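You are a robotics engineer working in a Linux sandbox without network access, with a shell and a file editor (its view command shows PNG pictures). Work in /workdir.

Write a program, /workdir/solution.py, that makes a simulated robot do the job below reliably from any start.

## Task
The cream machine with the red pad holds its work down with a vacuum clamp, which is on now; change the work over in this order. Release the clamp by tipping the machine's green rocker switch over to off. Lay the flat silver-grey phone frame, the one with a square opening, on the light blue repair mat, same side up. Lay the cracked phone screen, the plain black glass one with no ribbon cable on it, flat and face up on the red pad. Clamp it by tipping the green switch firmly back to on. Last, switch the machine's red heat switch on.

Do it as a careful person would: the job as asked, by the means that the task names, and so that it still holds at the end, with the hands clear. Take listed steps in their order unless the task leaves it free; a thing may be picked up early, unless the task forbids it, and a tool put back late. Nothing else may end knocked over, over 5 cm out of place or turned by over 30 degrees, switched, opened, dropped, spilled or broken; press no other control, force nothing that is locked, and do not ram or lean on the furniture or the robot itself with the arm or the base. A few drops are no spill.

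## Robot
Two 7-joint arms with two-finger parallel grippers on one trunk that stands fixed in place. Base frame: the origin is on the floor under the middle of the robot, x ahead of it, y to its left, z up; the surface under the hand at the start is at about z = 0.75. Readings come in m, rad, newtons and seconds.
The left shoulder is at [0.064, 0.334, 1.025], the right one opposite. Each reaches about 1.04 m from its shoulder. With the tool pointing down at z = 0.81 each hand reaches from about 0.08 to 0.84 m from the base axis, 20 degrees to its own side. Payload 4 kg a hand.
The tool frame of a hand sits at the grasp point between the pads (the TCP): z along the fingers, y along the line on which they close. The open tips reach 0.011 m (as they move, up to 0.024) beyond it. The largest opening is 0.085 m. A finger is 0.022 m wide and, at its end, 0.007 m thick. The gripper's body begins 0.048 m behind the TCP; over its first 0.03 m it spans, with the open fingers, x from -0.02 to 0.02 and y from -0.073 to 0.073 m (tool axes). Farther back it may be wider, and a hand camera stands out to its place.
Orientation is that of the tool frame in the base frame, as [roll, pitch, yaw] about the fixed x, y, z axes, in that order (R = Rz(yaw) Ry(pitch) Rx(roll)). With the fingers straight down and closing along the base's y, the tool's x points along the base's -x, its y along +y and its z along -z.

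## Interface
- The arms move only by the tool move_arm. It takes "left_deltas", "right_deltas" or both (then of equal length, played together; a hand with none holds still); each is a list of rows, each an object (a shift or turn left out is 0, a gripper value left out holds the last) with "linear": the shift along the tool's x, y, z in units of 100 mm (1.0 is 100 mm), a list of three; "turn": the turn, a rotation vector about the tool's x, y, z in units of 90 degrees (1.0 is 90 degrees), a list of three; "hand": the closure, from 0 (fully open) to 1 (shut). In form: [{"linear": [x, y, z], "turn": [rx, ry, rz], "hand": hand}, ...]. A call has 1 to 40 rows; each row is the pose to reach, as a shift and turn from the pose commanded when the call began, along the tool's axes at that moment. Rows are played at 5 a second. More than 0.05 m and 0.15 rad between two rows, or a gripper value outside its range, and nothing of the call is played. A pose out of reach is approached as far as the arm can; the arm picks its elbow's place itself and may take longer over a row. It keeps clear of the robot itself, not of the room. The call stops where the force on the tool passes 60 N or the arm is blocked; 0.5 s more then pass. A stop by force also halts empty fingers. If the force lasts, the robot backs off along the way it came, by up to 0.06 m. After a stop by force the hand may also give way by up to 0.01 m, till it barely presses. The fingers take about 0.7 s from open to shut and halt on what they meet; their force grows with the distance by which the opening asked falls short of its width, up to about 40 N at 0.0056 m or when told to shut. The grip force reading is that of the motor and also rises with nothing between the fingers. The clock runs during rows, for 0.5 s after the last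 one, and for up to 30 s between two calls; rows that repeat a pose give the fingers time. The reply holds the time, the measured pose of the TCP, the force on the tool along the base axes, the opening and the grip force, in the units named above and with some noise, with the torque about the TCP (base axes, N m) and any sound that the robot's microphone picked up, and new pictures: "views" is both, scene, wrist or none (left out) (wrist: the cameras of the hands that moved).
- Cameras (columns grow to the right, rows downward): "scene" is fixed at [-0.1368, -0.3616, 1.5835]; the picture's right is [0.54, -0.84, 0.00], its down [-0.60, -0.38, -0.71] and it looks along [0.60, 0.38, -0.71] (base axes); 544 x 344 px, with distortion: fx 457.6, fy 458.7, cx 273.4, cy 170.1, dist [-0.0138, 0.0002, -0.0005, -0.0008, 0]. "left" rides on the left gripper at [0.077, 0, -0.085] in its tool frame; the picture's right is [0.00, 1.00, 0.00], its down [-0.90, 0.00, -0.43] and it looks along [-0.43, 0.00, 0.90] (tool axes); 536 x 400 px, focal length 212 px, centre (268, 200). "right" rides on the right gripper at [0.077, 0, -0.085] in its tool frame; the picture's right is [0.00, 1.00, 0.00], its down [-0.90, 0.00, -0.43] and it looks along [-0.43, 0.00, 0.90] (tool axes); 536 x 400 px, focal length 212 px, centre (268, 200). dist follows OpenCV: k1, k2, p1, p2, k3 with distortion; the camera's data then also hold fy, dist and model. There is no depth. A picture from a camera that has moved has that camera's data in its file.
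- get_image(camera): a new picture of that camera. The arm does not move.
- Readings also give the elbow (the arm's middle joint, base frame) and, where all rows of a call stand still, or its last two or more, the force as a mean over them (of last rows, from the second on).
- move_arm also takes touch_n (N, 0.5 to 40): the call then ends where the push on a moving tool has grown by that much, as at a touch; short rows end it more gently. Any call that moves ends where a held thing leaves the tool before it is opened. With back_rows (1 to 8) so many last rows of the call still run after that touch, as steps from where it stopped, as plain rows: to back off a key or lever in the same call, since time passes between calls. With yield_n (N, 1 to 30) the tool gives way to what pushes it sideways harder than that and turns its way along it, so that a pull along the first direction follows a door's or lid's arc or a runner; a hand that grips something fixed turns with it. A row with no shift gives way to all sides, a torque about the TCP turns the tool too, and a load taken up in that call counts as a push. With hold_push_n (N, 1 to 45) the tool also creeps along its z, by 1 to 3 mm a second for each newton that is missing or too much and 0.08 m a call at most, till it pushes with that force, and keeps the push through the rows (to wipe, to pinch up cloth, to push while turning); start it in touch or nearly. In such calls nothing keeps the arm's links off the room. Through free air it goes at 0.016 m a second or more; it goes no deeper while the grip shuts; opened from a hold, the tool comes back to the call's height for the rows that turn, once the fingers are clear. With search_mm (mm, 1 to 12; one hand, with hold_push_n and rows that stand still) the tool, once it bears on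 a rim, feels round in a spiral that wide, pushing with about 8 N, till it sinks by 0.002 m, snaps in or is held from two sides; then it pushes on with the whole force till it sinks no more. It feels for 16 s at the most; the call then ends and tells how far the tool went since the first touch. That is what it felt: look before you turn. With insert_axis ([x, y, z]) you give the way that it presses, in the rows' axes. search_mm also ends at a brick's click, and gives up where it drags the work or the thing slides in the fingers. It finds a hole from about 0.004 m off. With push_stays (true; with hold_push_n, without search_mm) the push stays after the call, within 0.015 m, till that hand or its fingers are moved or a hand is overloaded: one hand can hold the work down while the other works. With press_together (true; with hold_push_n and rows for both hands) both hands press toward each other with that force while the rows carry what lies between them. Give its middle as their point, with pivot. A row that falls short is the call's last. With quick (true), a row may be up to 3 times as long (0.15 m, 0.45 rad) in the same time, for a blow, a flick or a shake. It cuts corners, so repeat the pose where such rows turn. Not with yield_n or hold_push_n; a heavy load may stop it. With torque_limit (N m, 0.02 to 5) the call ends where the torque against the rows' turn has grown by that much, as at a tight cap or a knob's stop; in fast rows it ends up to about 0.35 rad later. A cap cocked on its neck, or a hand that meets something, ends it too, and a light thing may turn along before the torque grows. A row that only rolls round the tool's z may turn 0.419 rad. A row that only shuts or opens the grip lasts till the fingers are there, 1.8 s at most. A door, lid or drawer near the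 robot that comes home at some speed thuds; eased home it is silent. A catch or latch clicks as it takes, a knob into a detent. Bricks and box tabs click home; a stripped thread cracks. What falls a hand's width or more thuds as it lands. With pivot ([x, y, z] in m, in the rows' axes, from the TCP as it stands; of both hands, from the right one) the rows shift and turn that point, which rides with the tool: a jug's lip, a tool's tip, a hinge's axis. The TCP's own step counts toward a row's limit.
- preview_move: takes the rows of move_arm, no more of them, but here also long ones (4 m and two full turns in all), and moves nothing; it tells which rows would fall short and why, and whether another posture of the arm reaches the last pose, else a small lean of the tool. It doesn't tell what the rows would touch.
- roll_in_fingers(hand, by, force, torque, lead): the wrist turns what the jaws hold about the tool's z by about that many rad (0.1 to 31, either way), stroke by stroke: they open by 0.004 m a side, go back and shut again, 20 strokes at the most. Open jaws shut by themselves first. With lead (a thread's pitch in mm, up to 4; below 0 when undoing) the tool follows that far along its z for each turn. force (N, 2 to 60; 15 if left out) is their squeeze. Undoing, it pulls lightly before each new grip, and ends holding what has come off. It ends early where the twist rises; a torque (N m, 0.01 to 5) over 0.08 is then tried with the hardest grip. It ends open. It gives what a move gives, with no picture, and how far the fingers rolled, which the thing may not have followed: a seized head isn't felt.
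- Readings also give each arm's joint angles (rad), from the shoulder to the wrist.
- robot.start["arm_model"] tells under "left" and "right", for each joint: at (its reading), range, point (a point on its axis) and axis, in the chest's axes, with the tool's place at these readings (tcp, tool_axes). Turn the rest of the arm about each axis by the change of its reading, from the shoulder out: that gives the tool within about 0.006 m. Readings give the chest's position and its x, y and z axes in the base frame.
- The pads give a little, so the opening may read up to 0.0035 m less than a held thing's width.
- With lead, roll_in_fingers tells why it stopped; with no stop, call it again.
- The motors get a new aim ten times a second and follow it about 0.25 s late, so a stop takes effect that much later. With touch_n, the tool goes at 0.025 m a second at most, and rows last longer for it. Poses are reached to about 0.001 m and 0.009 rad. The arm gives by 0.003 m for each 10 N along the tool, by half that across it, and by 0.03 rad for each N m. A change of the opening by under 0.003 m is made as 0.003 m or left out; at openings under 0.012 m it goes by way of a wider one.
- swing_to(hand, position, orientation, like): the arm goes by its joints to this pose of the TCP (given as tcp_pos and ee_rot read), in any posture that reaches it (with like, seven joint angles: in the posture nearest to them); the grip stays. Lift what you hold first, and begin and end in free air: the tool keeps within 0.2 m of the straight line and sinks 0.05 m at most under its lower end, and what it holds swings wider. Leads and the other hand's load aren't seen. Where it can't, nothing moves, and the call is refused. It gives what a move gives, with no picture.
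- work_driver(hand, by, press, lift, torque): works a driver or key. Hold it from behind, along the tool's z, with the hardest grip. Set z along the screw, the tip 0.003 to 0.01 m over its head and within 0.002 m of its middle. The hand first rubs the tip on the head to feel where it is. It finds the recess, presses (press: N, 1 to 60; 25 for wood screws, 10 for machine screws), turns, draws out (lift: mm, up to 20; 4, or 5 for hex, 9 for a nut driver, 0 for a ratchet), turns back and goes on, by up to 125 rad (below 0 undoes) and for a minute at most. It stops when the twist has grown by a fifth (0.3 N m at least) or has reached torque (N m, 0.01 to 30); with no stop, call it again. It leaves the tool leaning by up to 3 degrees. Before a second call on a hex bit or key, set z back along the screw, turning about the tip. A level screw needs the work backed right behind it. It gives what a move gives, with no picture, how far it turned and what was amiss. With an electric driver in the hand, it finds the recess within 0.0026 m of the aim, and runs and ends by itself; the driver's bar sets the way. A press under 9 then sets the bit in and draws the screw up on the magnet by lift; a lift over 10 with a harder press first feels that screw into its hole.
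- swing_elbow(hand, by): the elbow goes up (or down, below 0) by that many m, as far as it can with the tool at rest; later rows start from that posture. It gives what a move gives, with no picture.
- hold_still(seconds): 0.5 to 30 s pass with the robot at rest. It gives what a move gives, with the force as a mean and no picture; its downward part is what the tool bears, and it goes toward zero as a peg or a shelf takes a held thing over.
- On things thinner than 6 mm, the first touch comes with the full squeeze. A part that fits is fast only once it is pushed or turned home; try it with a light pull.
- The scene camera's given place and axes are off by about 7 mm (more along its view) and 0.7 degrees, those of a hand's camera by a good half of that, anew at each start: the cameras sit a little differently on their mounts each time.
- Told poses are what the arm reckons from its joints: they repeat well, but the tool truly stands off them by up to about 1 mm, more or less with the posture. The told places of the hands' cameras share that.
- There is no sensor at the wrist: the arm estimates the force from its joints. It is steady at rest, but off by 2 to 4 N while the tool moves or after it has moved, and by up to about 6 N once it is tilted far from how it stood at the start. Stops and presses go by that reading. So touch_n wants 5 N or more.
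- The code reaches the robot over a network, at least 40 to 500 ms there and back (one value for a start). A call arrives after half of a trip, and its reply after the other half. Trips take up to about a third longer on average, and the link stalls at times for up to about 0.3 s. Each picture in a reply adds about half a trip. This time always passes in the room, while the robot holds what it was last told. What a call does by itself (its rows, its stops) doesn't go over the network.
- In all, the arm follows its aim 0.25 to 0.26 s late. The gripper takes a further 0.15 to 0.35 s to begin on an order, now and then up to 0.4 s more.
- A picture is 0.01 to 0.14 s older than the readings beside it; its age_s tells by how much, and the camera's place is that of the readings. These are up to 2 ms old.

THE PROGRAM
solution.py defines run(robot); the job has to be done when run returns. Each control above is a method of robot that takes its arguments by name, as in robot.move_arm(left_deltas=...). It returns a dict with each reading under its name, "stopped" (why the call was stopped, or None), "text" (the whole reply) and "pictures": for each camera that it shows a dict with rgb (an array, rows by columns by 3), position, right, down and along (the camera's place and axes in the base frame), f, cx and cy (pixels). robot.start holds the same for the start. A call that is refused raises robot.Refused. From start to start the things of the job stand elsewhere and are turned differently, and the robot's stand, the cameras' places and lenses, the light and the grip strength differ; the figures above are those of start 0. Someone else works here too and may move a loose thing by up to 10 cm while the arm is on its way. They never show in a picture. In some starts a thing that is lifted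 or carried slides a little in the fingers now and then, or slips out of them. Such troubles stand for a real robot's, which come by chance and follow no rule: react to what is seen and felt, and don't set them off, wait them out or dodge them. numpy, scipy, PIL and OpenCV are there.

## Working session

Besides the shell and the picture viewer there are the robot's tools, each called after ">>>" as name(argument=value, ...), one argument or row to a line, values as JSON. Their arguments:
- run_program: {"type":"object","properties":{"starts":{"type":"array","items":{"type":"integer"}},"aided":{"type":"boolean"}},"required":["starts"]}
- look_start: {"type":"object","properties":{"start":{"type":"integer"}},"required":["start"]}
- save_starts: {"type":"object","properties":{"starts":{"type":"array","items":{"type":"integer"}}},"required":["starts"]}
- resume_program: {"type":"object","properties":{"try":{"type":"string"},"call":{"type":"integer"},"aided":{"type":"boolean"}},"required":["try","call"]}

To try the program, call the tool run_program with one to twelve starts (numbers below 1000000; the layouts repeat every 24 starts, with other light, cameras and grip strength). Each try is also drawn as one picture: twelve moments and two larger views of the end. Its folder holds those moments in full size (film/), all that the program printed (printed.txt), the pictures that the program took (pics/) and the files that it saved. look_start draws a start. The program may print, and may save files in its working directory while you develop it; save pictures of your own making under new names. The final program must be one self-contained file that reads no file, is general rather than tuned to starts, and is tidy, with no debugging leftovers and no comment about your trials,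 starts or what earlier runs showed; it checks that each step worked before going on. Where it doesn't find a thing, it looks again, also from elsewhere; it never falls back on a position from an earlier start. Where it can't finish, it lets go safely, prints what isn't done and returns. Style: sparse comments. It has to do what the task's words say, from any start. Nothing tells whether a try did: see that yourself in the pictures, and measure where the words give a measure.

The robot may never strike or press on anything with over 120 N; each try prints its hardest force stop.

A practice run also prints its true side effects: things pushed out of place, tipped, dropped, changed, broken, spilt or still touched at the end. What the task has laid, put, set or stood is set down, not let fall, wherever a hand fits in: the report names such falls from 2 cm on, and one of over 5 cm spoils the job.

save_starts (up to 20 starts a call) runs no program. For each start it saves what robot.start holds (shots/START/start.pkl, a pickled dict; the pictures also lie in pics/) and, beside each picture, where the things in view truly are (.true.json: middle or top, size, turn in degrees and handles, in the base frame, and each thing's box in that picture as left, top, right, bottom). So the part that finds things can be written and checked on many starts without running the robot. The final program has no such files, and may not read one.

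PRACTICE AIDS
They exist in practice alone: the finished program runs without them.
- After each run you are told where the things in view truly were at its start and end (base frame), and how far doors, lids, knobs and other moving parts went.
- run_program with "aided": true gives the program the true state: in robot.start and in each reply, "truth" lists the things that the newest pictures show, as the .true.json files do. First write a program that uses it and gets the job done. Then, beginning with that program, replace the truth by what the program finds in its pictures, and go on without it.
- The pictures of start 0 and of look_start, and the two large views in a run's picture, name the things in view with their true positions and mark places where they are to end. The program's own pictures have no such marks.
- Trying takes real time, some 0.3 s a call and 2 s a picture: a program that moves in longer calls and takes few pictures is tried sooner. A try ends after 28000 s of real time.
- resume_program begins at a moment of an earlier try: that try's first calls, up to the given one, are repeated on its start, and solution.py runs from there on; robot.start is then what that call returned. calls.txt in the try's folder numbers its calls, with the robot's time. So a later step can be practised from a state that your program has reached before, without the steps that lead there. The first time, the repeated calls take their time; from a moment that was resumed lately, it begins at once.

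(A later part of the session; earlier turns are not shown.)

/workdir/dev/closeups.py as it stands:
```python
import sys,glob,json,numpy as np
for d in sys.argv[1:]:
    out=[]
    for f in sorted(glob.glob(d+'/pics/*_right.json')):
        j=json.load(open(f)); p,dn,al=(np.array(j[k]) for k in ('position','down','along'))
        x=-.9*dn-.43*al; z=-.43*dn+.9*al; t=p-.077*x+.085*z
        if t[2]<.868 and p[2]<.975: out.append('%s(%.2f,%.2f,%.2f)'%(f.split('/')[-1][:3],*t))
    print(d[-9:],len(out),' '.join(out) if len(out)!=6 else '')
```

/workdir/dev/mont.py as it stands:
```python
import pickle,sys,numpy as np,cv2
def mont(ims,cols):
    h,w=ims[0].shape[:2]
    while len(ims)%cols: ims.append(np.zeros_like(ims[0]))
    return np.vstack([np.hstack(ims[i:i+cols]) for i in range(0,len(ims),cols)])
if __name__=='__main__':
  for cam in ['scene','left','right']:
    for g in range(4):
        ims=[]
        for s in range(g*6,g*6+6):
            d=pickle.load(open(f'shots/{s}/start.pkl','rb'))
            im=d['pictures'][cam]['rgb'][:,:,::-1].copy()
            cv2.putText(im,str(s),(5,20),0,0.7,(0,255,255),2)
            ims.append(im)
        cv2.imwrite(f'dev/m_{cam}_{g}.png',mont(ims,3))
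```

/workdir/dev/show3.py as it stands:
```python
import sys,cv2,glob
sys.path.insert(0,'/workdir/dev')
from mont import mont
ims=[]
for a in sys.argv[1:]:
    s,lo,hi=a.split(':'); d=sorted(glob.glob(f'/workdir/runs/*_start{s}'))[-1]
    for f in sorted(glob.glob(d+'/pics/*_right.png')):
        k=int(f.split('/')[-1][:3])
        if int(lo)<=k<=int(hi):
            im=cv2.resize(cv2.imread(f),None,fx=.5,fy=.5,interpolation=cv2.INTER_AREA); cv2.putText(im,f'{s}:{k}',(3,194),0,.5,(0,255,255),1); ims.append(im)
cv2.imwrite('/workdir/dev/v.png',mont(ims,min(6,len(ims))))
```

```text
truly, at the start (base frame, m): vacuum switch middle [0.35, -0.155, 0.811], turned to 9.0 degrees (shut -9.0, open 9.0); phone midframe middle [0.464, -0.239, 0.832], turned -105.0 degrees; silicone repair mat middle [0.447, 0.202, 0.753], turned -90.0 degrees; cracked phone screen middle [0.347, 0.263, 0.754], turned -93.0 degrees; separator pad top [0.45, -0.205, 0.83], turned -90.0 degrees; heat switch middle [0.35, -0.125, 0.811], turned to -9.0 degrees (shut -9.0, open 9.0); cleaning brush middle [0.458, 0.126, 0.761], turned 45.0 degrees; nylon pry stick middle [0.452, 0.09, 0.754], turned 26.0 degrees; sim card middle [0.456, 0.202, 0.753], turned -90.0 degrees; steel probe middle [0.448, 0.076, 0.755], turned 18.0 degrees; tweezer leaf middle [0.389, 0.071, 0.757], turned to -0.0 degrees (shut 0.0, open 3.0); cross precision screwdriver middle [0.437, 0.06, 0.759], turned 26.0 degrees; black tweezers middle [0.387, 0.068, 0.754], turned -132.0 degrees; flux brush middle [0.452, 0.056, 0.756], turned 26.0 degrees; phone circuit board middle [0.525, 0.126, 0.754], turned -92.0 degrees; flux syringe middle [0.43, 0.033, 0.759], turned 26.0 degrees
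truly, at the end (base frame, m): vacuum switch middle [0.35, -0.155, 0.811], turned to 9.0 degrees (shut -9.0, open 9.0); phone midframe middle [0.373, 0.153, 0.754], turned -119.0 degrees; silicone repair mat middle [0.447, 0.202, 0.753], turned -90.0 degrees; cracked phone screen middle [0.449, -0.204, 0.831], turned -90.0 degrees; separator pad top [0.45, -0.205, 0.83], turned -90.0 degrees; heat switch middle [0.35, -0.125, 0.811], turned to 9.0 degrees (shut -9.0, open 9.0); temperature dial middle [0.349, -0.275, 0.818], turned to 0.0 degrees (shut 0.0, open 270.0); heated screen separator middle [0.413, -0.205, 0.79], turned -90.0 degrees; curing box lid middle [0.454, -0.5, 0.804], turned to -0.0 degrees (shut 0.0, open 105.0); uv curing box middle [0.426, -0.5, 0.773], turned -90.0 degrees; heated screen separator cord middle [0.611, -0.195, 0.76]; flat precision screwdriver middle [0.555, -0.072, 0.755], turned 3.0 degrees; star precision screwdriver middle [0.55, -0.045, 0.755], turned -6.0 degrees; flux syringe middle [0.43, 0.033, 0.759], turned 26.0 degrees; small glue tube middle [0.377, 0.042, 0.757], turned -142.0 degrees; cross precision screwdriver middle [0.437, 0.06, 0.759], turned 26.0 degrees
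truly, parts that move: vacuum switch turns from -9 (shut) to 9 (open) degrees: 9 at the start, -9 to 9 on the way, 9 at the end; heat switch turns from -9 (shut) to 9 (open) degrees: -9 at the start, -9 to 9 on the way, 9 at the end; tweezer leaf turns from 0 (shut) to 3 (open) degrees: -0 at the start, -0 to -0 on the way, -0 at the end; temperature dial turns from 0 (shut) to 270 (open) degrees: 0 at the start, 0 to 0 on the way, 0 at the end; curing box lid turns from 0 (shut) to 105 (open) degrees: -0 at the start, -0 to -0 on the way, -0 at the end; curing start button slides from 0 (shut) to 3 (open) mm: -0 at the start, -0 to -0 on the way, -0 at the end; glass cleaner spray trigger turns from 0 (shut) to 20 (open) degrees: -0 at the start, -0 to -0 on the way, -0 at the end
Done: the frame is on the mat, the screen is clamped on the pad and the heat is on.

start 1016: the program ran to its end; ended at 408 s after 191 calls; force stops 0; side effects: none; picture: runs/028_start1016/film.png
truly, at the start (base frame, m): vacuum switch middle [0.35, -0.205, 0.811], turned to 9.0 degrees (shut -9.0, open 9.0); phone midframe middle [0.446, -0.249, 0.832], turned 83.0 degrees; silicone repair mat middle [0.447, 0.152, 0.753], turned -90.0 degrees; cracked phone screen middle [0.347, 0.213, 0.754], turned -93.0 degrees; separator pad top [0.45, -0.255, 0.83], turned -90.0 degrees; heat switch middle [0.35, -0.175, 0.811], turned to -9.0 degrees (shut -9.0, open 9.0); glass cleaner spray trigger middle [0.74, -0.125, 0.93], turned to -0.0 degrees (shut 0.0, open 20.0); phone circuit board middle [0.525, 0.076, 0.754], turned -92.0 degrees; phone circuit board middle [0.569, 0.084, 0.754], turned -88.0 degrees; cleaning brush middle [0.458, 0.076, 0.761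], turned 45.0 degrees; test button middle [0.649, 0.015, 0.77], slid to -0.0 (shut 0.0, open 0.003); nylon pry stick middle [0.452, 0.04, 0.754], turned 26.0 degrees; steel probe middle [0.448, 0.026, 0.755], turned 18.0 degrees; flux brush middle [0.452, 0.006, 0.756], turned 26.0 degrees; temperature dial middle [0.349, -0.325, 0.818], turned to 0.0 degrees (shut 0.0, open 270.0); sim card middle [0.456, 0.152, 0.753], turned -90.0 degrees
truly, at the end (base frame, m): vacuum switch middle [0.35, -0.205, 0.811], turned to 9.0 degrees (shut -9.0, open 9.0); phone midframe middle [0.342, 0.107, 0.754], turned 90.0 degrees; silicone repair mat middle [0.446, 0.152, 0.753], turned -90.0 degrees; cracked phone screen middle [0.45, -0.255, 0.831], turned -91.0 degrees; separator pad top [0.45, -0.255, 0.83], turned -90.0 degrees; heat switch middle [0.35, -0.175, 0.811], turned to 9.0 degrees (shut -9.0, open 9.0); temperature dial middle [0.349, -0.325, 0.818], turned to 0.0 degrees (shut 0.0, open 270.0); heated screen separator middle [0.413, -0.255, 0.79], turned -90.0 degrees; curing box lid middle [0.454, -0.55, 0.804], turned to -0.0 degrees (shut 0.0, open 105.0); uv curing box middle [0.426, -0.55, 0.773], turned -90.0 degrees; heated screen separator cord middle [0.611, -0.245, 0.76]; flat precision screwdriver middle [0.555, -0.122, 0.755], turned 3.0 degrees; star precision screwdriver middle [0.55, -0.095, 0.755], turned -6.0 degrees; flux syringe middle [0.43, -0.017, 0.759], turned 26.0 degrees; microscope head middle [0.467, 0.77, 0.961], slid to 0.03 (shut 0.0, open 0.03); focus knob middle [0.522, 0.738, 0.962], turned to 269.8 degrees (shut 0.0, open 270.0)
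truly, parts that move: vacuum switch turns from -9 (shut) to 9 (open) degrees: 9 at the start, -9 to 9 on the way, 9 at the end; heat switch turns from -9 (shut) to 9 (open) degrees: -9 at the start, -9 to 9 on the way, 9 at the end; glass cleaner spray trigger turns from 0 (shut) to 20 (open) degrees: -0 at the start, -0 to -0 on the way, -0 at the end; test button slides from 0 (shut) to 3 (open) mm: -0 at the start, -0 to -0 on the way, -0 at the end; temperature dial turns from 0 (shut) to 270 (open) degrees: 0 at the start, 0 to 0 on the way, 0 at the end; microscope head slides from 0 (shut) to 30 (open) mm: 30 at the start, 30 to 30 on the way, 30 at the end; focus knob turns from 0 (shut) to 270 (open) degrees: 269.8 at the start, 269.8 to 269.8 on the way, 269.8 at the end; curing box lid turns from 0 (shut) to 105 (open) degrees: -0 at the start, -0 to -0 on the way, -0 at the end
Done: the frame is on the mat, the screen is clamped on the pad and the heat is on.

start 1017: the program ran to its end; ended at 294 s after 156 calls; force stops 0; side effects: none; picture: runs/028_start1017/film.png
truly, at the start (base frame, m): vacuum switch middle [0.35, -0.205, 0.811], turned to 9.0 degrees (shut -9.0, open 9.0); phone midframe middle [0.454, -0.294, 0.832], turned -78.0 degrees; silicone repair mat middle [0.447, 0.151, 0.753], turned -90.0 degrees; cracked phone screen middle [0.347, 0.213, 0.754], turned -93.0 degrees; separator pad top [0.45, -0.255, 0.83], turned -90.0 degrees; heat switch middle [0.35, -0.175, 0.811], turned to -9.0 degrees (shut -9.0, open 9.0); temperature dial middle [0.349, -0.325, 0.818], turned to 0.0 degrees (shut 0.0, open 270.0); heated screen separator middle [0.412, -0.255, 0.79], turned -90.0 degrees; curing box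 lid middle [0.454, -0.55, 0.804], turned to -0.0 degrees (shut 0.0, open 105.0); heated screen separator cord middle [0.611, -0.245, 0.76]; glass cleaner spray trigger middle [0.74, -0.125, 0.93], turned to -0.0 degrees (shut 0.0, open 20.0); uv curing box middle [0.426, -0.55, 0.773], turned -90.0 degrees; flat precision screwdriver middle [0.555, -0.122, 0.755], turned 3.0 degrees; star precision screwdriver middle [0.55, -0.095, 0.755], turned -6.0 degrees; glass cleaner spray middle [0.71, -0.12, 0.862], turned 170.0 degrees; cleaning brush middle [0.458, 0.076, 0.761], turned 45.0 degrees
truly, at the end (base frame, m): vacuum switch middle [0.35, -0.205, 0.811], turned to 9.0 degrees (shut -9.0, open 9.0); phone midframe middle [0.341, 0.105, 0.754], turned -90.0 degrees; silicone repair mat middle [0.447, 0.151, 0.753], turned -90.0 degrees; cracked phone screen middle [0.449, -0.255, 0.831], turned -91.0 degrees; separator pad top [0.45, -0.255, 0.83], turned -90.0 degrees; heat switch middle [0.35, -0.175, 0.811], turned to 9.0 degrees (shut -9.0, open 9.0); temperature dial middle [0.349, -0.325, 0.818], turned to 0.0 degrees (shut 0.0, open 270.0); heated screen separator middle [0.412, -0.255, 0.79], turned -90.0 degrees; curing box lid middle [0.454, -0.55, 0.804], turned to -0.0 degrees (shut 0.0, open 105.0); uv curing box middle [0.426, -0.55, 0.773], turned -90.0 degrees; heated screen separator cord middle [0.611, -0.245, 0.76]; flat precision screwdriver middle [0.555, -0.122, 0.755], turned 3.0 degrees; star precision screwdriver middle [0.55, -0.095, 0.755], turned -6.0 degrees; curing start button middle [0.366, -0.63, 0.798], slid to -0.0 (shut 0.0, open 0.003); flux syringe middle [0.43, -0.017, 0.759], turned 26.0 degrees; small glue tube middle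 [0.377, -0.008, 0.757], turned -142.0 degrees
truly, parts that move: vacuum switch turns from -9 (shut) to 9 (open) degrees: 9 at the start, -9 to 9 on the way, 9 at the end; heat switch turns from -9 (shut) to 9 (open) degrees: -9 at the start, -9 to 9 on the way, 9 at the end; temperature dial turns from 0 (shut) to 270 (open) degrees: 0 at the start, 0 to 0 on the way, 0 at the end; curing box lid turns from 0 (shut) to 105 (open) degrees: -0 at the start, -0 to -0 on the way, -0 at the end; glass cleaner spray trigger turns from 0 (shut) to 20 (open) degrees: -0 at the start, -0 to -0 on the way, -0 at the end; tweezer leaf turns from 0 (shut) to 3 (open) degrees: -0 at the start, -0 to -0 on the way, -0 at the end; curing start button slides from 0 (shut) to 3 (open) mm: -0 at the start, -0 to -0 on the way, -0 at the end
Done: the frame is on the mat, the screen is clamped on the pad and the heat is on.

start 1018: the program ran to its end; ended at 292 s after 156 calls; force stops 0; side effects: none; picture: runs/028_start1018/film.png
truly, at the start (base frame, m): vacuum switch middle [0.35, -0.155, 0.811], turned to 9.0 degrees (shut -9.0, open 9.0); phone midframe middle [0.431, -0.175, 0.832], turned 84.0 degrees; silicone repair mat middle [0.447, 0.201, 0.753], turned -90.0 degrees; cracked phone screen middle [0.347, 0.263, 0.754], turned -93.0 degrees; separator pad top [0.45, -0.205, 0.83], turned -90.0 degrees; heat switch middle [0.35, -0.125, 0.811], turned to -9.0 degrees (shut -9.0, open 9.0); temperature dial middle [0.349, -0.275, 0.818], turned to 0.0 degrees (shut 0.0, open 270.0); cleaning brush middle [0.458, 0.126, 0.761], turned 45.0 degrees; cross precision screwdriver middle [0.437, 0.06, 0.759], turned 26.0 degrees; nylon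 pry stick middle [0.452, 0.09, 0.754], turned 26.0 degrees; steel probe middle [0.448, 0.076, 0.755], turned 18.0 degrees; flux brush middle [0.452, 0.056, 0.756], turned 26.0 degrees; flux syringe middle [0.43, 0.033, 0.759], turned 26.0 degrees; tweezer leaf middle [0.389, 0.071, 0.757], turned to -0.0 degrees (shut 0.0, open 3.0); black tweezers middle [0.387, 0.068, 0.754], turned -132.0 degrees; small glue tube middle [0.377, 0.042, 0.757], turned -142.0 degrees
truly, at the end (base frame, m): vacuum switch middle [0.35, -0.155, 0.811], turned to 9.0 degrees (shut -9.0, open 9.0); phone midframe middle [0.344, 0.158, 0.754], turned 90.0 degrees; silicone repair mat middle [0.447, 0.201, 0.753], turned -90.0 degrees; cracked phone screen middle [0.449, -0.204, 0.831], turned -90.0 degrees; separator pad top [0.45, -0.205, 0.83], turned -90.0 degrees; heat switch middle [0.35, -0.125, 0.811], turned to 9.0 degrees (shut -9.0, open 9.0); temperature dial middle [0.349, -0.275, 0.818], turned to 0.0 degrees (shut 0.0, open 270.0); heated screen separator middle [0.412, -0.205, 0.79], turned -90.0 degrees; curing box lid middle [0.454, -0.5, 0.804], turned to -0.0 degrees (shut 0.0, open 105.0); uv curing box middle [0.426, -0.5, 0.773], turned -90.0 degrees; heated screen separator cord middle [0.611, -0.195, 0.76]; flat precision screwdriver middle [0.555, -0.072, 0.755], turned 3.0 degrees; star precision screwdriver middle [0.55, -0.045, 0.755], turned -6.0 degrees; curing start button middle [0.366, -0.58, 0.798], slid to -0.0 (shut 0.0, open 0.003); flux syringe middle [0.43, 0.033, 0.759], turned 26.0 degrees; small glue tube middle [0.377, 0.042, 0.757], turned -142.0 degrees
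truly, parts that move: vacuum switch turns from -9 (shut) to 9 (open) degrees: 9 at the start, -9 to 9 on the way, 9 at the end; heat switch turns from -9 (shut) to 9 (open) degrees: -9 at the start, -9 to 9 on the way, 9 at the end; temperature dial turns from 0 (shut) to 270 (open) degrees: 0 at the start, 0 to 0 on the way, 0 at the end; tweezer leaf turns from 0 (shut) to 3 (open) degrees: -0 at the start, -0 to -0 on the way, -0 at the end; curing box lid turns from 0 (shut) to 105 (open) degrees: -0 at the start, -0 to -0 on the way, -0 at the end; curing start button slides from 0 (shut) to 3 (open) mm: -0 at the start, -0 to -0 on the way, -0 at the end; glass cleaner spray trigger turns from 0 (shut) to 20 (open) degrees: -0 at the start, -0 to -0 on the way, -0 at the end
Done: the frame is on the mat, the screen is clamped on the pad and the heat is on.

start 1019: the program ran to its end; ended at 273 s after 156 calls; force stops 0; side effects: none; picture: runs/028_start1019/film.png
truly, at the start (base frame, m): vacuum switch middle [0.35, -0.155, 0.811], turned to 9.0 degrees (shut -9.0, open 9.0); phone midframe middle [0.438, -0.246, 0.832], turned 86.0 degrees; silicone repair mat middle [0.447, 0.202, 0.753], turned -90.0 degrees; cracked phone screen middle [0.347, 0.263, 0.754], turned -93.0 degrees; separator pad top [0.45, -0.205, 0.83], turned -90.0 degrees; heat switch middle [0.35, -0.125, 0.811], turned to -9.0 degrees (shut -9.0, open 9.0); cleaning brush middle [0.458, 0.126, 0.761], turned 45.0 degrees; cross precision screwdriver middle [0.437, 0.06, 0.759], turned 26.0 degrees; flux brush middle [0.452, 0.056, 0.756], turned 26.0 degrees; nylon pry stick middle [0.452, 0.09, 0.754], turned 26.0 degrees; flux syringe middle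 [0.43, 0.033, 0.759], turned 26.0 degrees; steel probe middle [0.448, 0.076, 0.755], turned 18.0 degrees; temperature dial middle [0.349, -0.275, 0.818], turned to 0.0 degrees (shut 0.0, open 270.0); tweezer leaf middle [0.389, 0.071, 0.757], turned to -0.0 degrees (shut 0.0, open 3.0); black tweezers middle [0.387, 0.068, 0.754], turned -132.0 degrees; small glue tube middle [0.377, 0.042, 0.757], turned -142.0 degrees
truly, at the end (base frame, m): vacuum switch middle [0.35, -0.155, 0.811], turned to 9.0 degrees (shut -9.0, open 9.0); phone midframe middle [0.341, 0.158, 0.754], turned 90.0 degrees; silicone repair mat middle [0.446, 0.202, 0.753], turned -90.0 degrees; cracked phone screen middle [0.451, -0.204, 0.831], turned -90.0 degrees; separator pad top [0.45, -0.205, 0.83], turned -90.0 degrees; heat switch middle [0.35, -0.125, 0.811], turned to 9.0 degrees (shut -9.0, open 9.0); temperature dial middle [0.349, -0.275, 0.818], turned to 0.0 degrees (shut 0.0, open 270.0); heated screen separator middle [0.413, -0.205, 0.79], turned -90.0 degrees; curing box lid middle [0.454, -0.5, 0.804], turned to -0.0 degrees (shut 0.0, open 105.0); heated screen separator cord middle [0.611, -0.195, 0.76]; uv curing box middle [0.426, -0.5, 0.773], turned -90.0 degrees; flat precision screwdriver middle [0.555, -0.072, 0.755], turned 3.0 degrees; star precision screwdriver middle [0.55, -0.045, 0.755], turned -6.0 degrees; curing start button middle [0.366, -0.58, 0.798], slid to -0.0 (shut 0.0, open 0.003); flux syringe middle [0.43, 0.033, 0.759], turned 26.0 degrees; small glue tube middle [0.377, 0.042, 0.757], turned -142.0 degrees
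truly, parts that move: vacuum switch turns from -9 (shut) to 9 (open) degrees: 9 at the start, -9 to 9 on the way, 9 at the end; heat switch turns from -9 (shut) to 9 (open) degrees: -9 at the start, -9 to 9 on the way, 9 at the end; temperature dial turns from 0 (shut) to 270 (open) degrees: 0 at the start, 0 to 0 on the way, 0 at the end; tweezer leaf turns from 0 (shut) to 3 (open) degrees: -0 at the start, -0 to -0 on the way, -0 at the end; glass cleaner spray trigger turns from 0 (shut) to 20 (open) degrees: -0 at the start, -0 to -0 on the way, -0 at the end; curing box lid turns from 0 (shut) to 105 (open) degrees: -0 at the start, -0 to -0 on the way, -0 at the end; curing start button slides from 0 (shut) to 3 (open) mm: -0 at the start, -0 to -0 on the way, -0 at the end
Done: the frame is on the mat, the screen is clamped on the pad and the heat is on.

start 1020: the program ran to its end; ended at 278 s after 156 calls; force stops 0; side effects: none; picture: runs/028_start1020/film.png
truly, at the start (base frame, m): vacuum switch middle [0.35, -0.155, 0.811], turned to 9.0 degrees (shut -9.0, open 9.0); phone midframe middle [0.444, -0.242, 0.832], turned -122.0 degrees; silicone repair mat middle [0.447, 0.201, 0.753], turned -90.0 degrees; cracked phone screen middle [0.347, 0.263, 0.754], turned -93.0 degrees; separator pad top [0.45, -0.205, 0.83], turned -90.0 degrees; heat switch middle [0.35, -0.125, 0.811], turned to -9.0 degrees (shut -9.0, open 9.0); temperature dial middle [0.349, -0.275, 0.818], turned to -0.0 degrees (shut 0.0, open 270.0); heated screen separator middle [0.412, -0.205, 0.79], turned -90.0 degrees; cleaning brush middle [0.458, 0.126, 0.761], turned 45.0 degrees; nylon pry stick middle [0.452, 0.09, 0.754], turned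 26.0 degrees; steel probe middle [0.448, 0.076, 0.755], turned 18.0 degrees; cross precision screwdriver middle [0.437, 0.06, 0.759], turned 26.0 degrees; flux brush middle [0.452, 0.056, 0.756], turned 26.0 degrees; tweezer leaf middle [0.389, 0.071, 0.757], turned to -0.0 degrees (shut 0.0, open 3.0); black tweezers middle [0.387, 0.068, 0.754], turned -132.0 degrees; flux syringe middle [0.43, 0.033, 0.759], turned 26.0 degrees
truly, at the end (base frame, m): vacuum switch middle [0.35, -0.155, 0.811], turned to 9.0 degrees (shut -9.0, open 9.0); phone midframe middle [0.372, 0.152, 0.754], turned -119.0 degrees; silicone repair mat middle [0.447, 0.201, 0.753], turned -90.0 degrees; cracked phone screen middle [0.452, -0.206, 0.831], turned -91.0 degrees; separator pad top [0.45, -0.205, 0.83], turned -90.0 degrees; heat switch middle [0.35, -0.125, 0.811], turned to 9.0 degrees (shut -9.0, open 9.0); temperature dial middle [0.349, -0.275, 0.818], turned to 0.0 degrees (shut 0.0, open 270.0); heated screen separator middle [0.412, -0.205, 0.79], turned -90.0 degrees; curing box lid middle [0.454, -0.5, 0.804], turned to -0.0 degrees (shut 0.0, open 105.0); heated screen separator cord middle [0.611, -0.195, 0.76]; uv curing box middle [0.426, -0.5, 0.773], turned -90.0 degrees; flat precision screwdriver middle [0.555, -0.072, 0.755], turned 3.0 degrees; star precision screwdriver middle [0.55, -0.045, 0.755], turned -6.0 degrees; curing start button middle [0.366, -0.58, 0.798], slid to -0.0 (shut 0.0, open 0.003); flux syringe middle [0.43, 0.033, 0.759], turned 26.0 degrees; small glue tube middle [0.377, 0.042, 0.757], turned -142.0 degrees
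truly, parts that move: vacuum switch turns from -9 (shut) to 9 (open) degrees: 9 at the start, -9 to 9 on the way, 9 at the end; heat switch turns from -9 (shut) to 9 (open) degrees: -9 at the start, -9 to 9 on the way, 9 at the end; temperature dial turns from 0 (shut) to 270 (open) degrees: -0 at the start, -0 to -0 on the way, 0 at the end; tweezer leaf turns from 0 (shut) to 3 (open) degrees: -0 at the start, -0 to -0 on the way, -0 at the end; curing box lid turns from 0 (shut) to 105 (open) degrees: -0 at the start, -0 to -0 on the way, -0 at the end; glass cleaner spray trigger turns from 0 (shut) to 20 (open) degrees: -0 at the start, -0 to -0 on the way, -0 at the end; curing start button slides from 0 (shut) to 3 (open) mm: -0 at the start, -0 to -0 on the way, -0 at the end
Done: the frame is on the mat, the screen is clamped on the pad and the heat is on.

start 1021: the program ran to its end; ended at 320 s after 168 calls; force stops 0; side effects: none; picture: runs/028_start1021/film.png
truly, at the start (base frame, m): vacuum switch middle [0.4, -0.155, 0.811], turned to 9.0 degrees (shut -9.0, open 9.0); phone midframe middle [0.496, -0.23, 0.832], turned 97.0 degrees; silicone repair mat middle [0.497, 0.201, 0.753], turned -90.0 degrees; cracked phone screen middle [0.397, 0.263, 0.754], turned -93.0 degrees; separator pad top [0.5, -0.205, 0.83], turned -90.0 degrees; heat switch middle [0.4, -0.125, 0.811], turned to -9.0 degrees (shut -9.0, open 9.0); temperature dial middle [0.399, -0.275, 0.818], turned to 0.0 degrees (shut 0.0, open 270.0); heated screen separator middle [0.462, -0.205, 0.79], turned -90.0 degrees; curing box lid middle [0.504, -0.5, 0.804], turned to -0.0 degrees (shut 0.0, open 105.0); uv curing box middle [0.476, -0.5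, 0.773], turned -90.0 degrees; cleaning brush middle [0.508, 0.126, 0.761], turned 45.0 degrees; tweezer leaf middle [0.439, 0.071, 0.757], turned to -0.0 degrees (shut 0.0, open 3.0); curing start button middle [0.416, -0.58, 0.798], slid to -0.0 (shut 0.0, open 0.003); black tweezers middle [0.437, 0.068, 0.754], turned -132.0 degrees; cross precision screwdriver middle [0.487, 0.06, 0.759], turned 26.0 degrees; nylon pry stick middle [0.502, 0.09, 0.754], turned 26.0 degrees
truly, at the end (base frame, m): vacuum switch middle [0.4, -0.155, 0.811], turned to 9.0 degrees (shut -9.0, open 9.0); phone midframe middle [0.424, 0.155, 0.754], turned 61.0 degrees; silicone repair mat middle [0.497, 0.201, 0.753], turned -90.0 degrees; cracked phone screen middle [0.5, -0.205, 0.831], turned -91.0 degrees; separator pad top [0.5, -0.205, 0.83], turned -90.0 degrees; heat switch middle [0.4, -0.125, 0.811], turned to 9.0 degrees (shut -9.0, open 9.0); temperature dial middle [0.399, -0.275, 0.818], turned to 0.0 degrees (shut 0.0, open 270.0); heated screen separator middle [0.462, -0.205, 0.79], turned -90.0 degrees; curing box lid middle [0.504, -0.5, 0.804], turned to -0.0 degrees (shut 0.0, open 105.0); uv curing box middle [0.476, -0.5, 0.773], turned -90.0 degrees; heated screen separator cord middle [0.661, -0.195, 0.76]; flat precision screwdriver middle [0.605, -0.072, 0.755], turned 3.0 degrees; star precision screwdriver middle [0.6, -0.045, 0.755], turned -6.0 degrees; curing start button middle [0.416, -0.58, 0.798], slid to -0.0 (shut 0.0, open 0.003); flux syringe middle [0.48, 0.033, 0.759], turned 26.0 degrees; small glue tube middle [0.427, 0.042, 0.757], turned -142.0 degrees
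truly, parts that move: vacuum switch turns from -9 (shut) to 9 (open) degrees: 9 at the start, -9 to 9 on the way, 9 at the end; heat switch turns from -9 (shut) to 9 (open) degrees: -9 at the start, -9 to 9 on the way, 9 at the end; temperature dial turns from 0 (shut) to 270 (open) degrees: 0 at the start, 0 to 0 on the way, 0 at the end; curing box lid turns from 0 (shut) to 105 (open) degrees: -0 at the start, -0 to -0 on the way, -0 at the end; tweezer leaf turns from 0 (shut) to 3 (open) degrees: -0 at the start, -0 to -0 on the way, -0 at the end; curing start button slides from 0 (shut) to 3 (open) mm: -0 at the start, -0 to -0 on the way, -0 at the end; glass cleaner spray trigger turns from 0 (shut) to 20 (open) degrees: -0 at the start, -0 to -0 on the way, -0 at the end
Done: the frame is on the mat, the screen is clamped on the pad and the heat is on.

start 1022: the program ran to its end; ended at 316 s after 154 calls; force stops 0; side effects: none; picture: runs/028_start1022/film.png
truly, at the start (base frame, m): vacuum switch middle [0.4, -0.205, 0.811], turned to 9.0 degrees (shut -9.0, open 9.0); phone midframe middle [0.497, -0.24, 0.832], turned -104.0 degrees; silicone repair mat middle [0.497, 0.152, 0.753], turned -90.0 degrees; cracked phone screen middle [0.397, 0.213, 0.754], turned -93.0 degrees; separator pad top [0.5, -0.255, 0.83], turned -90.0 degrees; heat switch middle [0.4, -0.175, 0.811], turned to -9.0 degrees (shut -9.0, open 9.0); temperature dial middle [0.399, -0.325, 0.818], turned to 0.0 degrees (shut 0.0, open 270.0); heated screen separator middle [0.462, -0.255, 0.79], turned -90.0 degrees; cross precision screwdriver middle [0.487, 0.01, 0.759], turned 26.0 degrees; tweezer leaf middle [0.439, 0.021, 0.757], turned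 to -0.0 degrees (shut 0.0, open 3.0); flux syringe middle [0.48, -0.017, 0.759], turned 26.0 degrees; cleaning brush middle [0.508, 0.076, 0.761], turned 45.0 degrees; flux brush middle [0.502, 0.006, 0.756], turned 26.0 degrees; black tweezers middle [0.437, 0.018, 0.754], turned -132.0 degrees; small glue tube middle [0.427, -0.008, 0.757], turned -142.0 degrees; steel probe middle [0.498, 0.026, 0.755], turned 18.0 degrees
truly, at the end (base frame, m): vacuum switch middle [0.4, -0.205, 0.811], turned to 9.0 degrees (shut -9.0, open 9.0); phone midframe middle [0.39, 0.106, 0.754], turned -90.0 degrees; silicone repair mat middle [0.497, 0.152, 0.753], turned -90.0 degrees; cracked phone screen middle [0.499, -0.254, 0.831], turned -90.0 degrees; separator pad top [0.5, -0.255, 0.83], turned -90.0 degrees; heat switch middle [0.4, -0.175, 0.811], turned to 9.0 degrees (shut -9.0, open 9.0); temperature dial middle [0.399, -0.325, 0.818], turned to 0.0 degrees (shut 0.0, open 270.0); heated screen separator middle [0.463, -0.255, 0.79], turned -90.0 degrees; curing box lid middle [0.504, -0.55, 0.804], turned to -0.0 degrees (shut 0.0, open 105.0); heated screen separator cord middle [0.661, -0.245, 0.76]; uv curing box middle [0.476, -0.55, 0.773], turned -90.0 degrees; flat precision screwdriver middle [0.605, -0.122, 0.755], turned 3.0 degrees; star precision screwdriver middle [0.6, -0.095, 0.755], turned -6.0 degrees; flux syringe middle [0.48, -0.017, 0.759], turned 26.0 degrees; small glue tube middle [0.427, -0.008, 0.757], turned -142.0 degrees; cross precision screwdriver middle [0.487, 0.01, 0.759], turned 26.0 degrees
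truly, parts that move: vacuum switch turns from -9 (shut) to 9 (open) degrees: 9 at the start, -9 to 9 on the way, 9 at the end; heat switch turns from -9 (shut) to 9 (open) degrees: -9 at the start, -9 to 9 on the way, 9 at the end; temperature dial turns from 0 (shut) to 270 (open) degrees: 0 at the start, 0 to 0 on the way, 0 at the end; tweezer leaf turns from 0 (shut) to 3 (open) degrees: -0 at the start, -0 to -0 on the way, -0 at the end; microscope head slides from 0 (shut) to 30 (open) mm: 30 at the start, 30 to 30 on the way, 30 at the end; focus knob turns from 0 (shut) to 270 (open) degrees: 269.8 at the start, 269.8 to 269.8 on the way, 269.8 at the end; curing box lid turns from 0 (shut) to 105 (open) degrees: -0 at the start, -0 to -0 on the way, -0 at the end; glass cleaner spray trigger turns from 0 (shut) to 20 (open) degrees: -0 at the start, -0 to -0 on the way, -0 at the end
Done: the frame is on the mat, the screen is clamped on the pad and the heat is on.

start 1023: the program ran to its end; ended at 311 s after 160 calls; force stops 0; side effects: none; picture: runs/028_start1023/film.png
truly, at the start (base frame, m): vacuum switch middle [0.3, -0.205, 0.811], turned to 9.0 degrees (shut -9.0, open 9.0); phone midframe middle [0.41, -0.22, 0.832], turned 106.0 degrees; silicone repair mat middle [0.397, 0.152, 0.753], turned -90.0 degrees; cracked phone screen middle [0.297, 0.213, 0.754], turned -93.0 degrees; separator pad top [0.4, -0.255, 0.83], turned -90.0 degrees; heat switch middle [0.3, -0.175, 0.811], turned to -9.0 degrees (shut -9.0, open 9.0); curing box lid middle [0.404, -0.55, 0.804], turned to -0.0 degrees (shut 0.0, open 105.0); temperature dial middle [0.299, -0.325, 0.818], turned to 0.0 degrees (shut 0.0, open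 270.0); heated screen separator middle [0.362, -0.255, 0.79], turned -90.0 degrees; uv curing box middle [0.376, -0.55, 0.773], turned -90.0 degrees; heated screen separator cord middle [0.561, -0.245, 0.76]; glass cleaner spray trigger middle [0.69, -0.125, 0.93], turned to -0.0 degrees (shut 0.0, open 20.0); uv curing box cord middle [0.567, -0.603, 0.759]; curing start button middle [0.316, -0.63, 0.798], slid to -0.0 (shut 0.0, open 0.003); heated screen separator plug middle [0.685, -0.25, 0.765], turned -90.0 degrees; cleaning brush middle [0.408, 0.076, 0.761], turned 45.0 degrees
truly, at the end (base frame, m): vacuum switch middle [0.3, -0.205, 0.811], turned to 9.0 degrees (shut -9.0, open 9.0); phone midframe middle [0.321, 0.103, 0.754], turned 61.0 degrees; silicone repair mat middle [0.397, 0.152, 0.753], turned -90.0 degrees; cracked phone screen middle [0.4, -0.254, 0.831], turned -90.0 degrees; separator pad top [0.4, -0.255, 0.83], turned -90.0 degrees; heat switch middle [0.3, -0.175, 0.811], turned to 9.0 degrees (shut -9.0, open 9.0); temperature dial middle [0.299, -0.325, 0.818], turned to 0.0 degrees (shut 0.0, open 270.0); heated screen separator middle [0.363, -0.255, 0.79], turned -90.0 degrees; curing box lid middle [0.404, -0.55, 0.804], turned to -0.0 degrees (shut 0.0, open 105.0); heated screen separator cord middle [0.561, -0.245, 0.76]; uv curing box middle [0.376, -0.55, 0.773], turned -90.0 degrees; flat precision screwdriver middle [0.505, -0.122, 0.755], turned 3.0 degrees; star precision screwdriver middle [0.5, -0.095, 0.755], turned -6.0 degrees; curing start button middle [0.316, -0.63, 0.798], slid to -0.0 (shut 0.0, open 0.003); flux syringe middle [0.38, -0.017, 0.759], turned 26.0 degrees; small glue tube middle [0.327, -0.008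, 0.757], turned -142.0 degrees
truly, parts that move: vacuum switch turns from -9 (shut) to 9 (open) degrees: 9 at the start, -9 to 9 on the way, 9 at the end; heat switch turns from -9 (shut) to 9 (open) degrees: -9 at the start, -9 to 9 on the way, 9 at the end; curing box lid turns from 0 (shut) to 105 (open) degrees: -0 at the start, -0 to -0 on the way, -0 at the end; temperature dial turns from 0 (shut) to 270 (open) degrees: 0 at the start, 0 to 0 on the way, 0 at the end; glass cleaner spray trigger turns from 0 (shut) to 20 (open) degrees: -0 at the start, -0 to -0 on the way, -0 at the end; curing start button slides from 0 (shut) to 3 (open) mm: -0 at the start, -0 to -0 on the way, -0 at the end; tweezer leaf turns from 0 (shut) to 3 (open) degrees: -0 at the start, -0 to -0 on the way, -0 at the end
Done: the frame is on the mat, the screen is clamped on the pad and the heat is on.
```

```bash
cd /workdir
python dev/closeups.py runs/028_*; python - <<'E'
import cv2,glob,sys
sys.path.insert(0,'dev')
from mont import mont
ims=[]
for d in sorted(glob.glob('runs/02[78]_*')):
    im=cv2.imread(sorted(glob.glob(d+'/film/*.png'))[-1]); h,w=im.shape[:2]
    im=cv2.resize(im[int(h*.3):,int(w*.3):int(w*.82)],(250,212),interpolation=cv2.INTER_AREA); cv2.putText(im,d[-4:],(3,205),0,.5,(0,255,255),1); ims.append(im)
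cv2.imwrite('dev/v.png',mont(ims,6))
E
cmp solution.py runs/028_start1023/solution.py && echo same; grep -n "open(\|pickle\|truth\|print(" solution.py | grep -v "arm.open\|def open"
```

```text
start1012 6 
start1013 7 064(0.30,0.22,0.78) 074(0.31,0.28,0.78) 099(0.38,-0.27,0.86) 114(0.41,-0.24,0.86) 127(0.29,0.09,0.78) 152(0.31,0.27,0.78) 163(0.40,-0.25,0.86)
start1014 5 062(0.35,0.27,0.78) 072(0.35,0.33,0.79) 097(0.47,-0.21,0.86) 111(0.34,0.16,0.78) 133(0.35,0.33,0.78)
start1015 6 
start1016 7 065(0.35,0.22,0.78) 087(0.34,0.28,0.78) 097(0.35,0.28,0.78) 122(0.44,-0.26,0.86) 135(0.34,0.10,0.78) 157(0.35,0.28,0.78) 177(0.40,0.19,0.79)
start1017 6 
start1018 6 
start1019 6 
start1020 6 
start1021 7 063(0.40,0.27,0.78) 074(0.44,0.31,0.78) 102(0.49,-0.22,0.86) 116(0.49,-0.17,0.86) 129(0.43,0.16,0.78) 151(0.44,0.31,0.79) 163(0.50,-0.20,0.87)
start1022 6 
start1023 6 
same
868:            print(f'Stopped: {trouble}. Not done: {", ".join(name for name, _ in steps[done:])}.')
870:    print('Done: the frame is on the mat, the screen is clamped on the pad and the heat is on.')
```

View /workdir/dev/v.png

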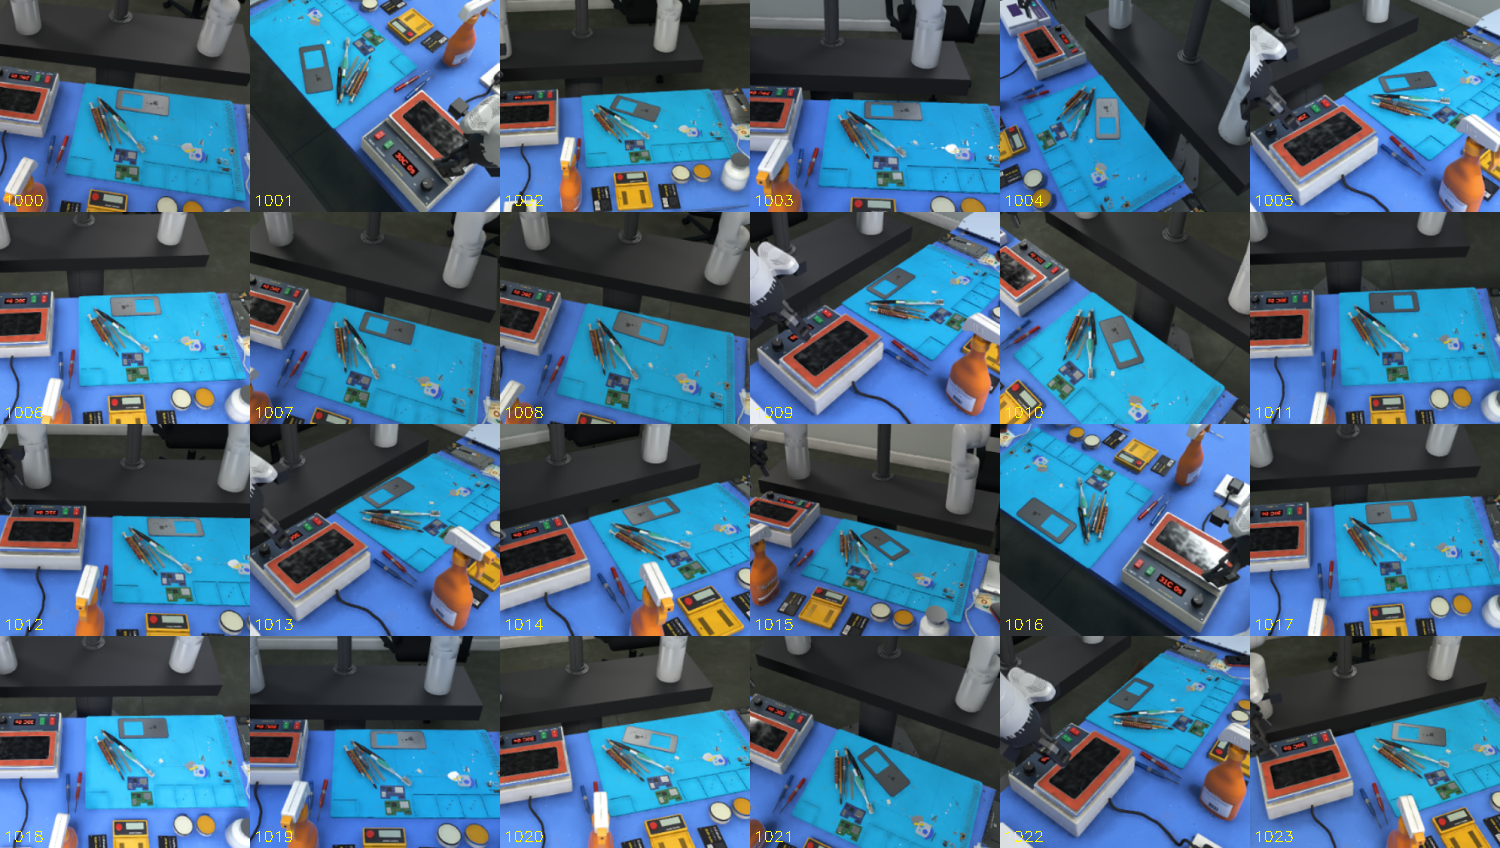

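```bash
cd /workdir; python dev/show3.py 1005:100:106 1013:99:109 1021:102:112; for a in 027_start1005:100 028_start1013:99 028_start1021:102 027_start1006:136 027_start1009:134 028_start1016:65 028_start1016:157; do d=${a%:*}; k=${a#*:}; echo $a $(awk -v k=$k '$1>k{ if ($4=="get_image") exit; printf "%s ", $2 }' runs/$d/calls.txt); done
```

```text
027_start1005:100 172.7
028_start1013:99 197.4 198.8
028_start1021:102 191.7
027_start1006:136 263.8
027_start1009:134 246.2 247.9
028_start1016:65 136.5 140.6
028_start1016:157 334.4 335.9 338.1
```

View /workdir/dev/v.png

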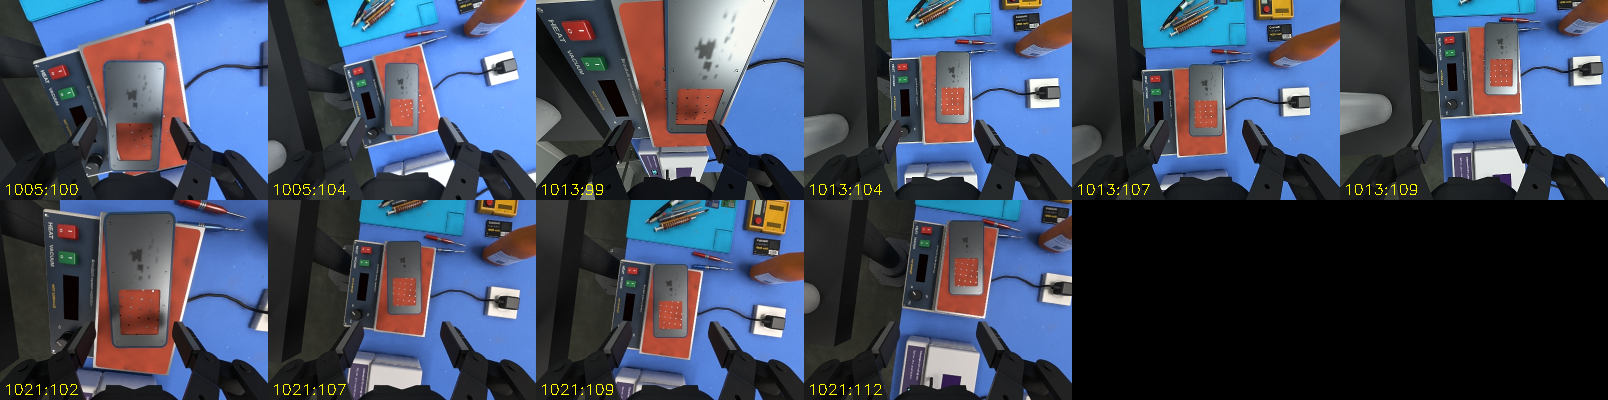

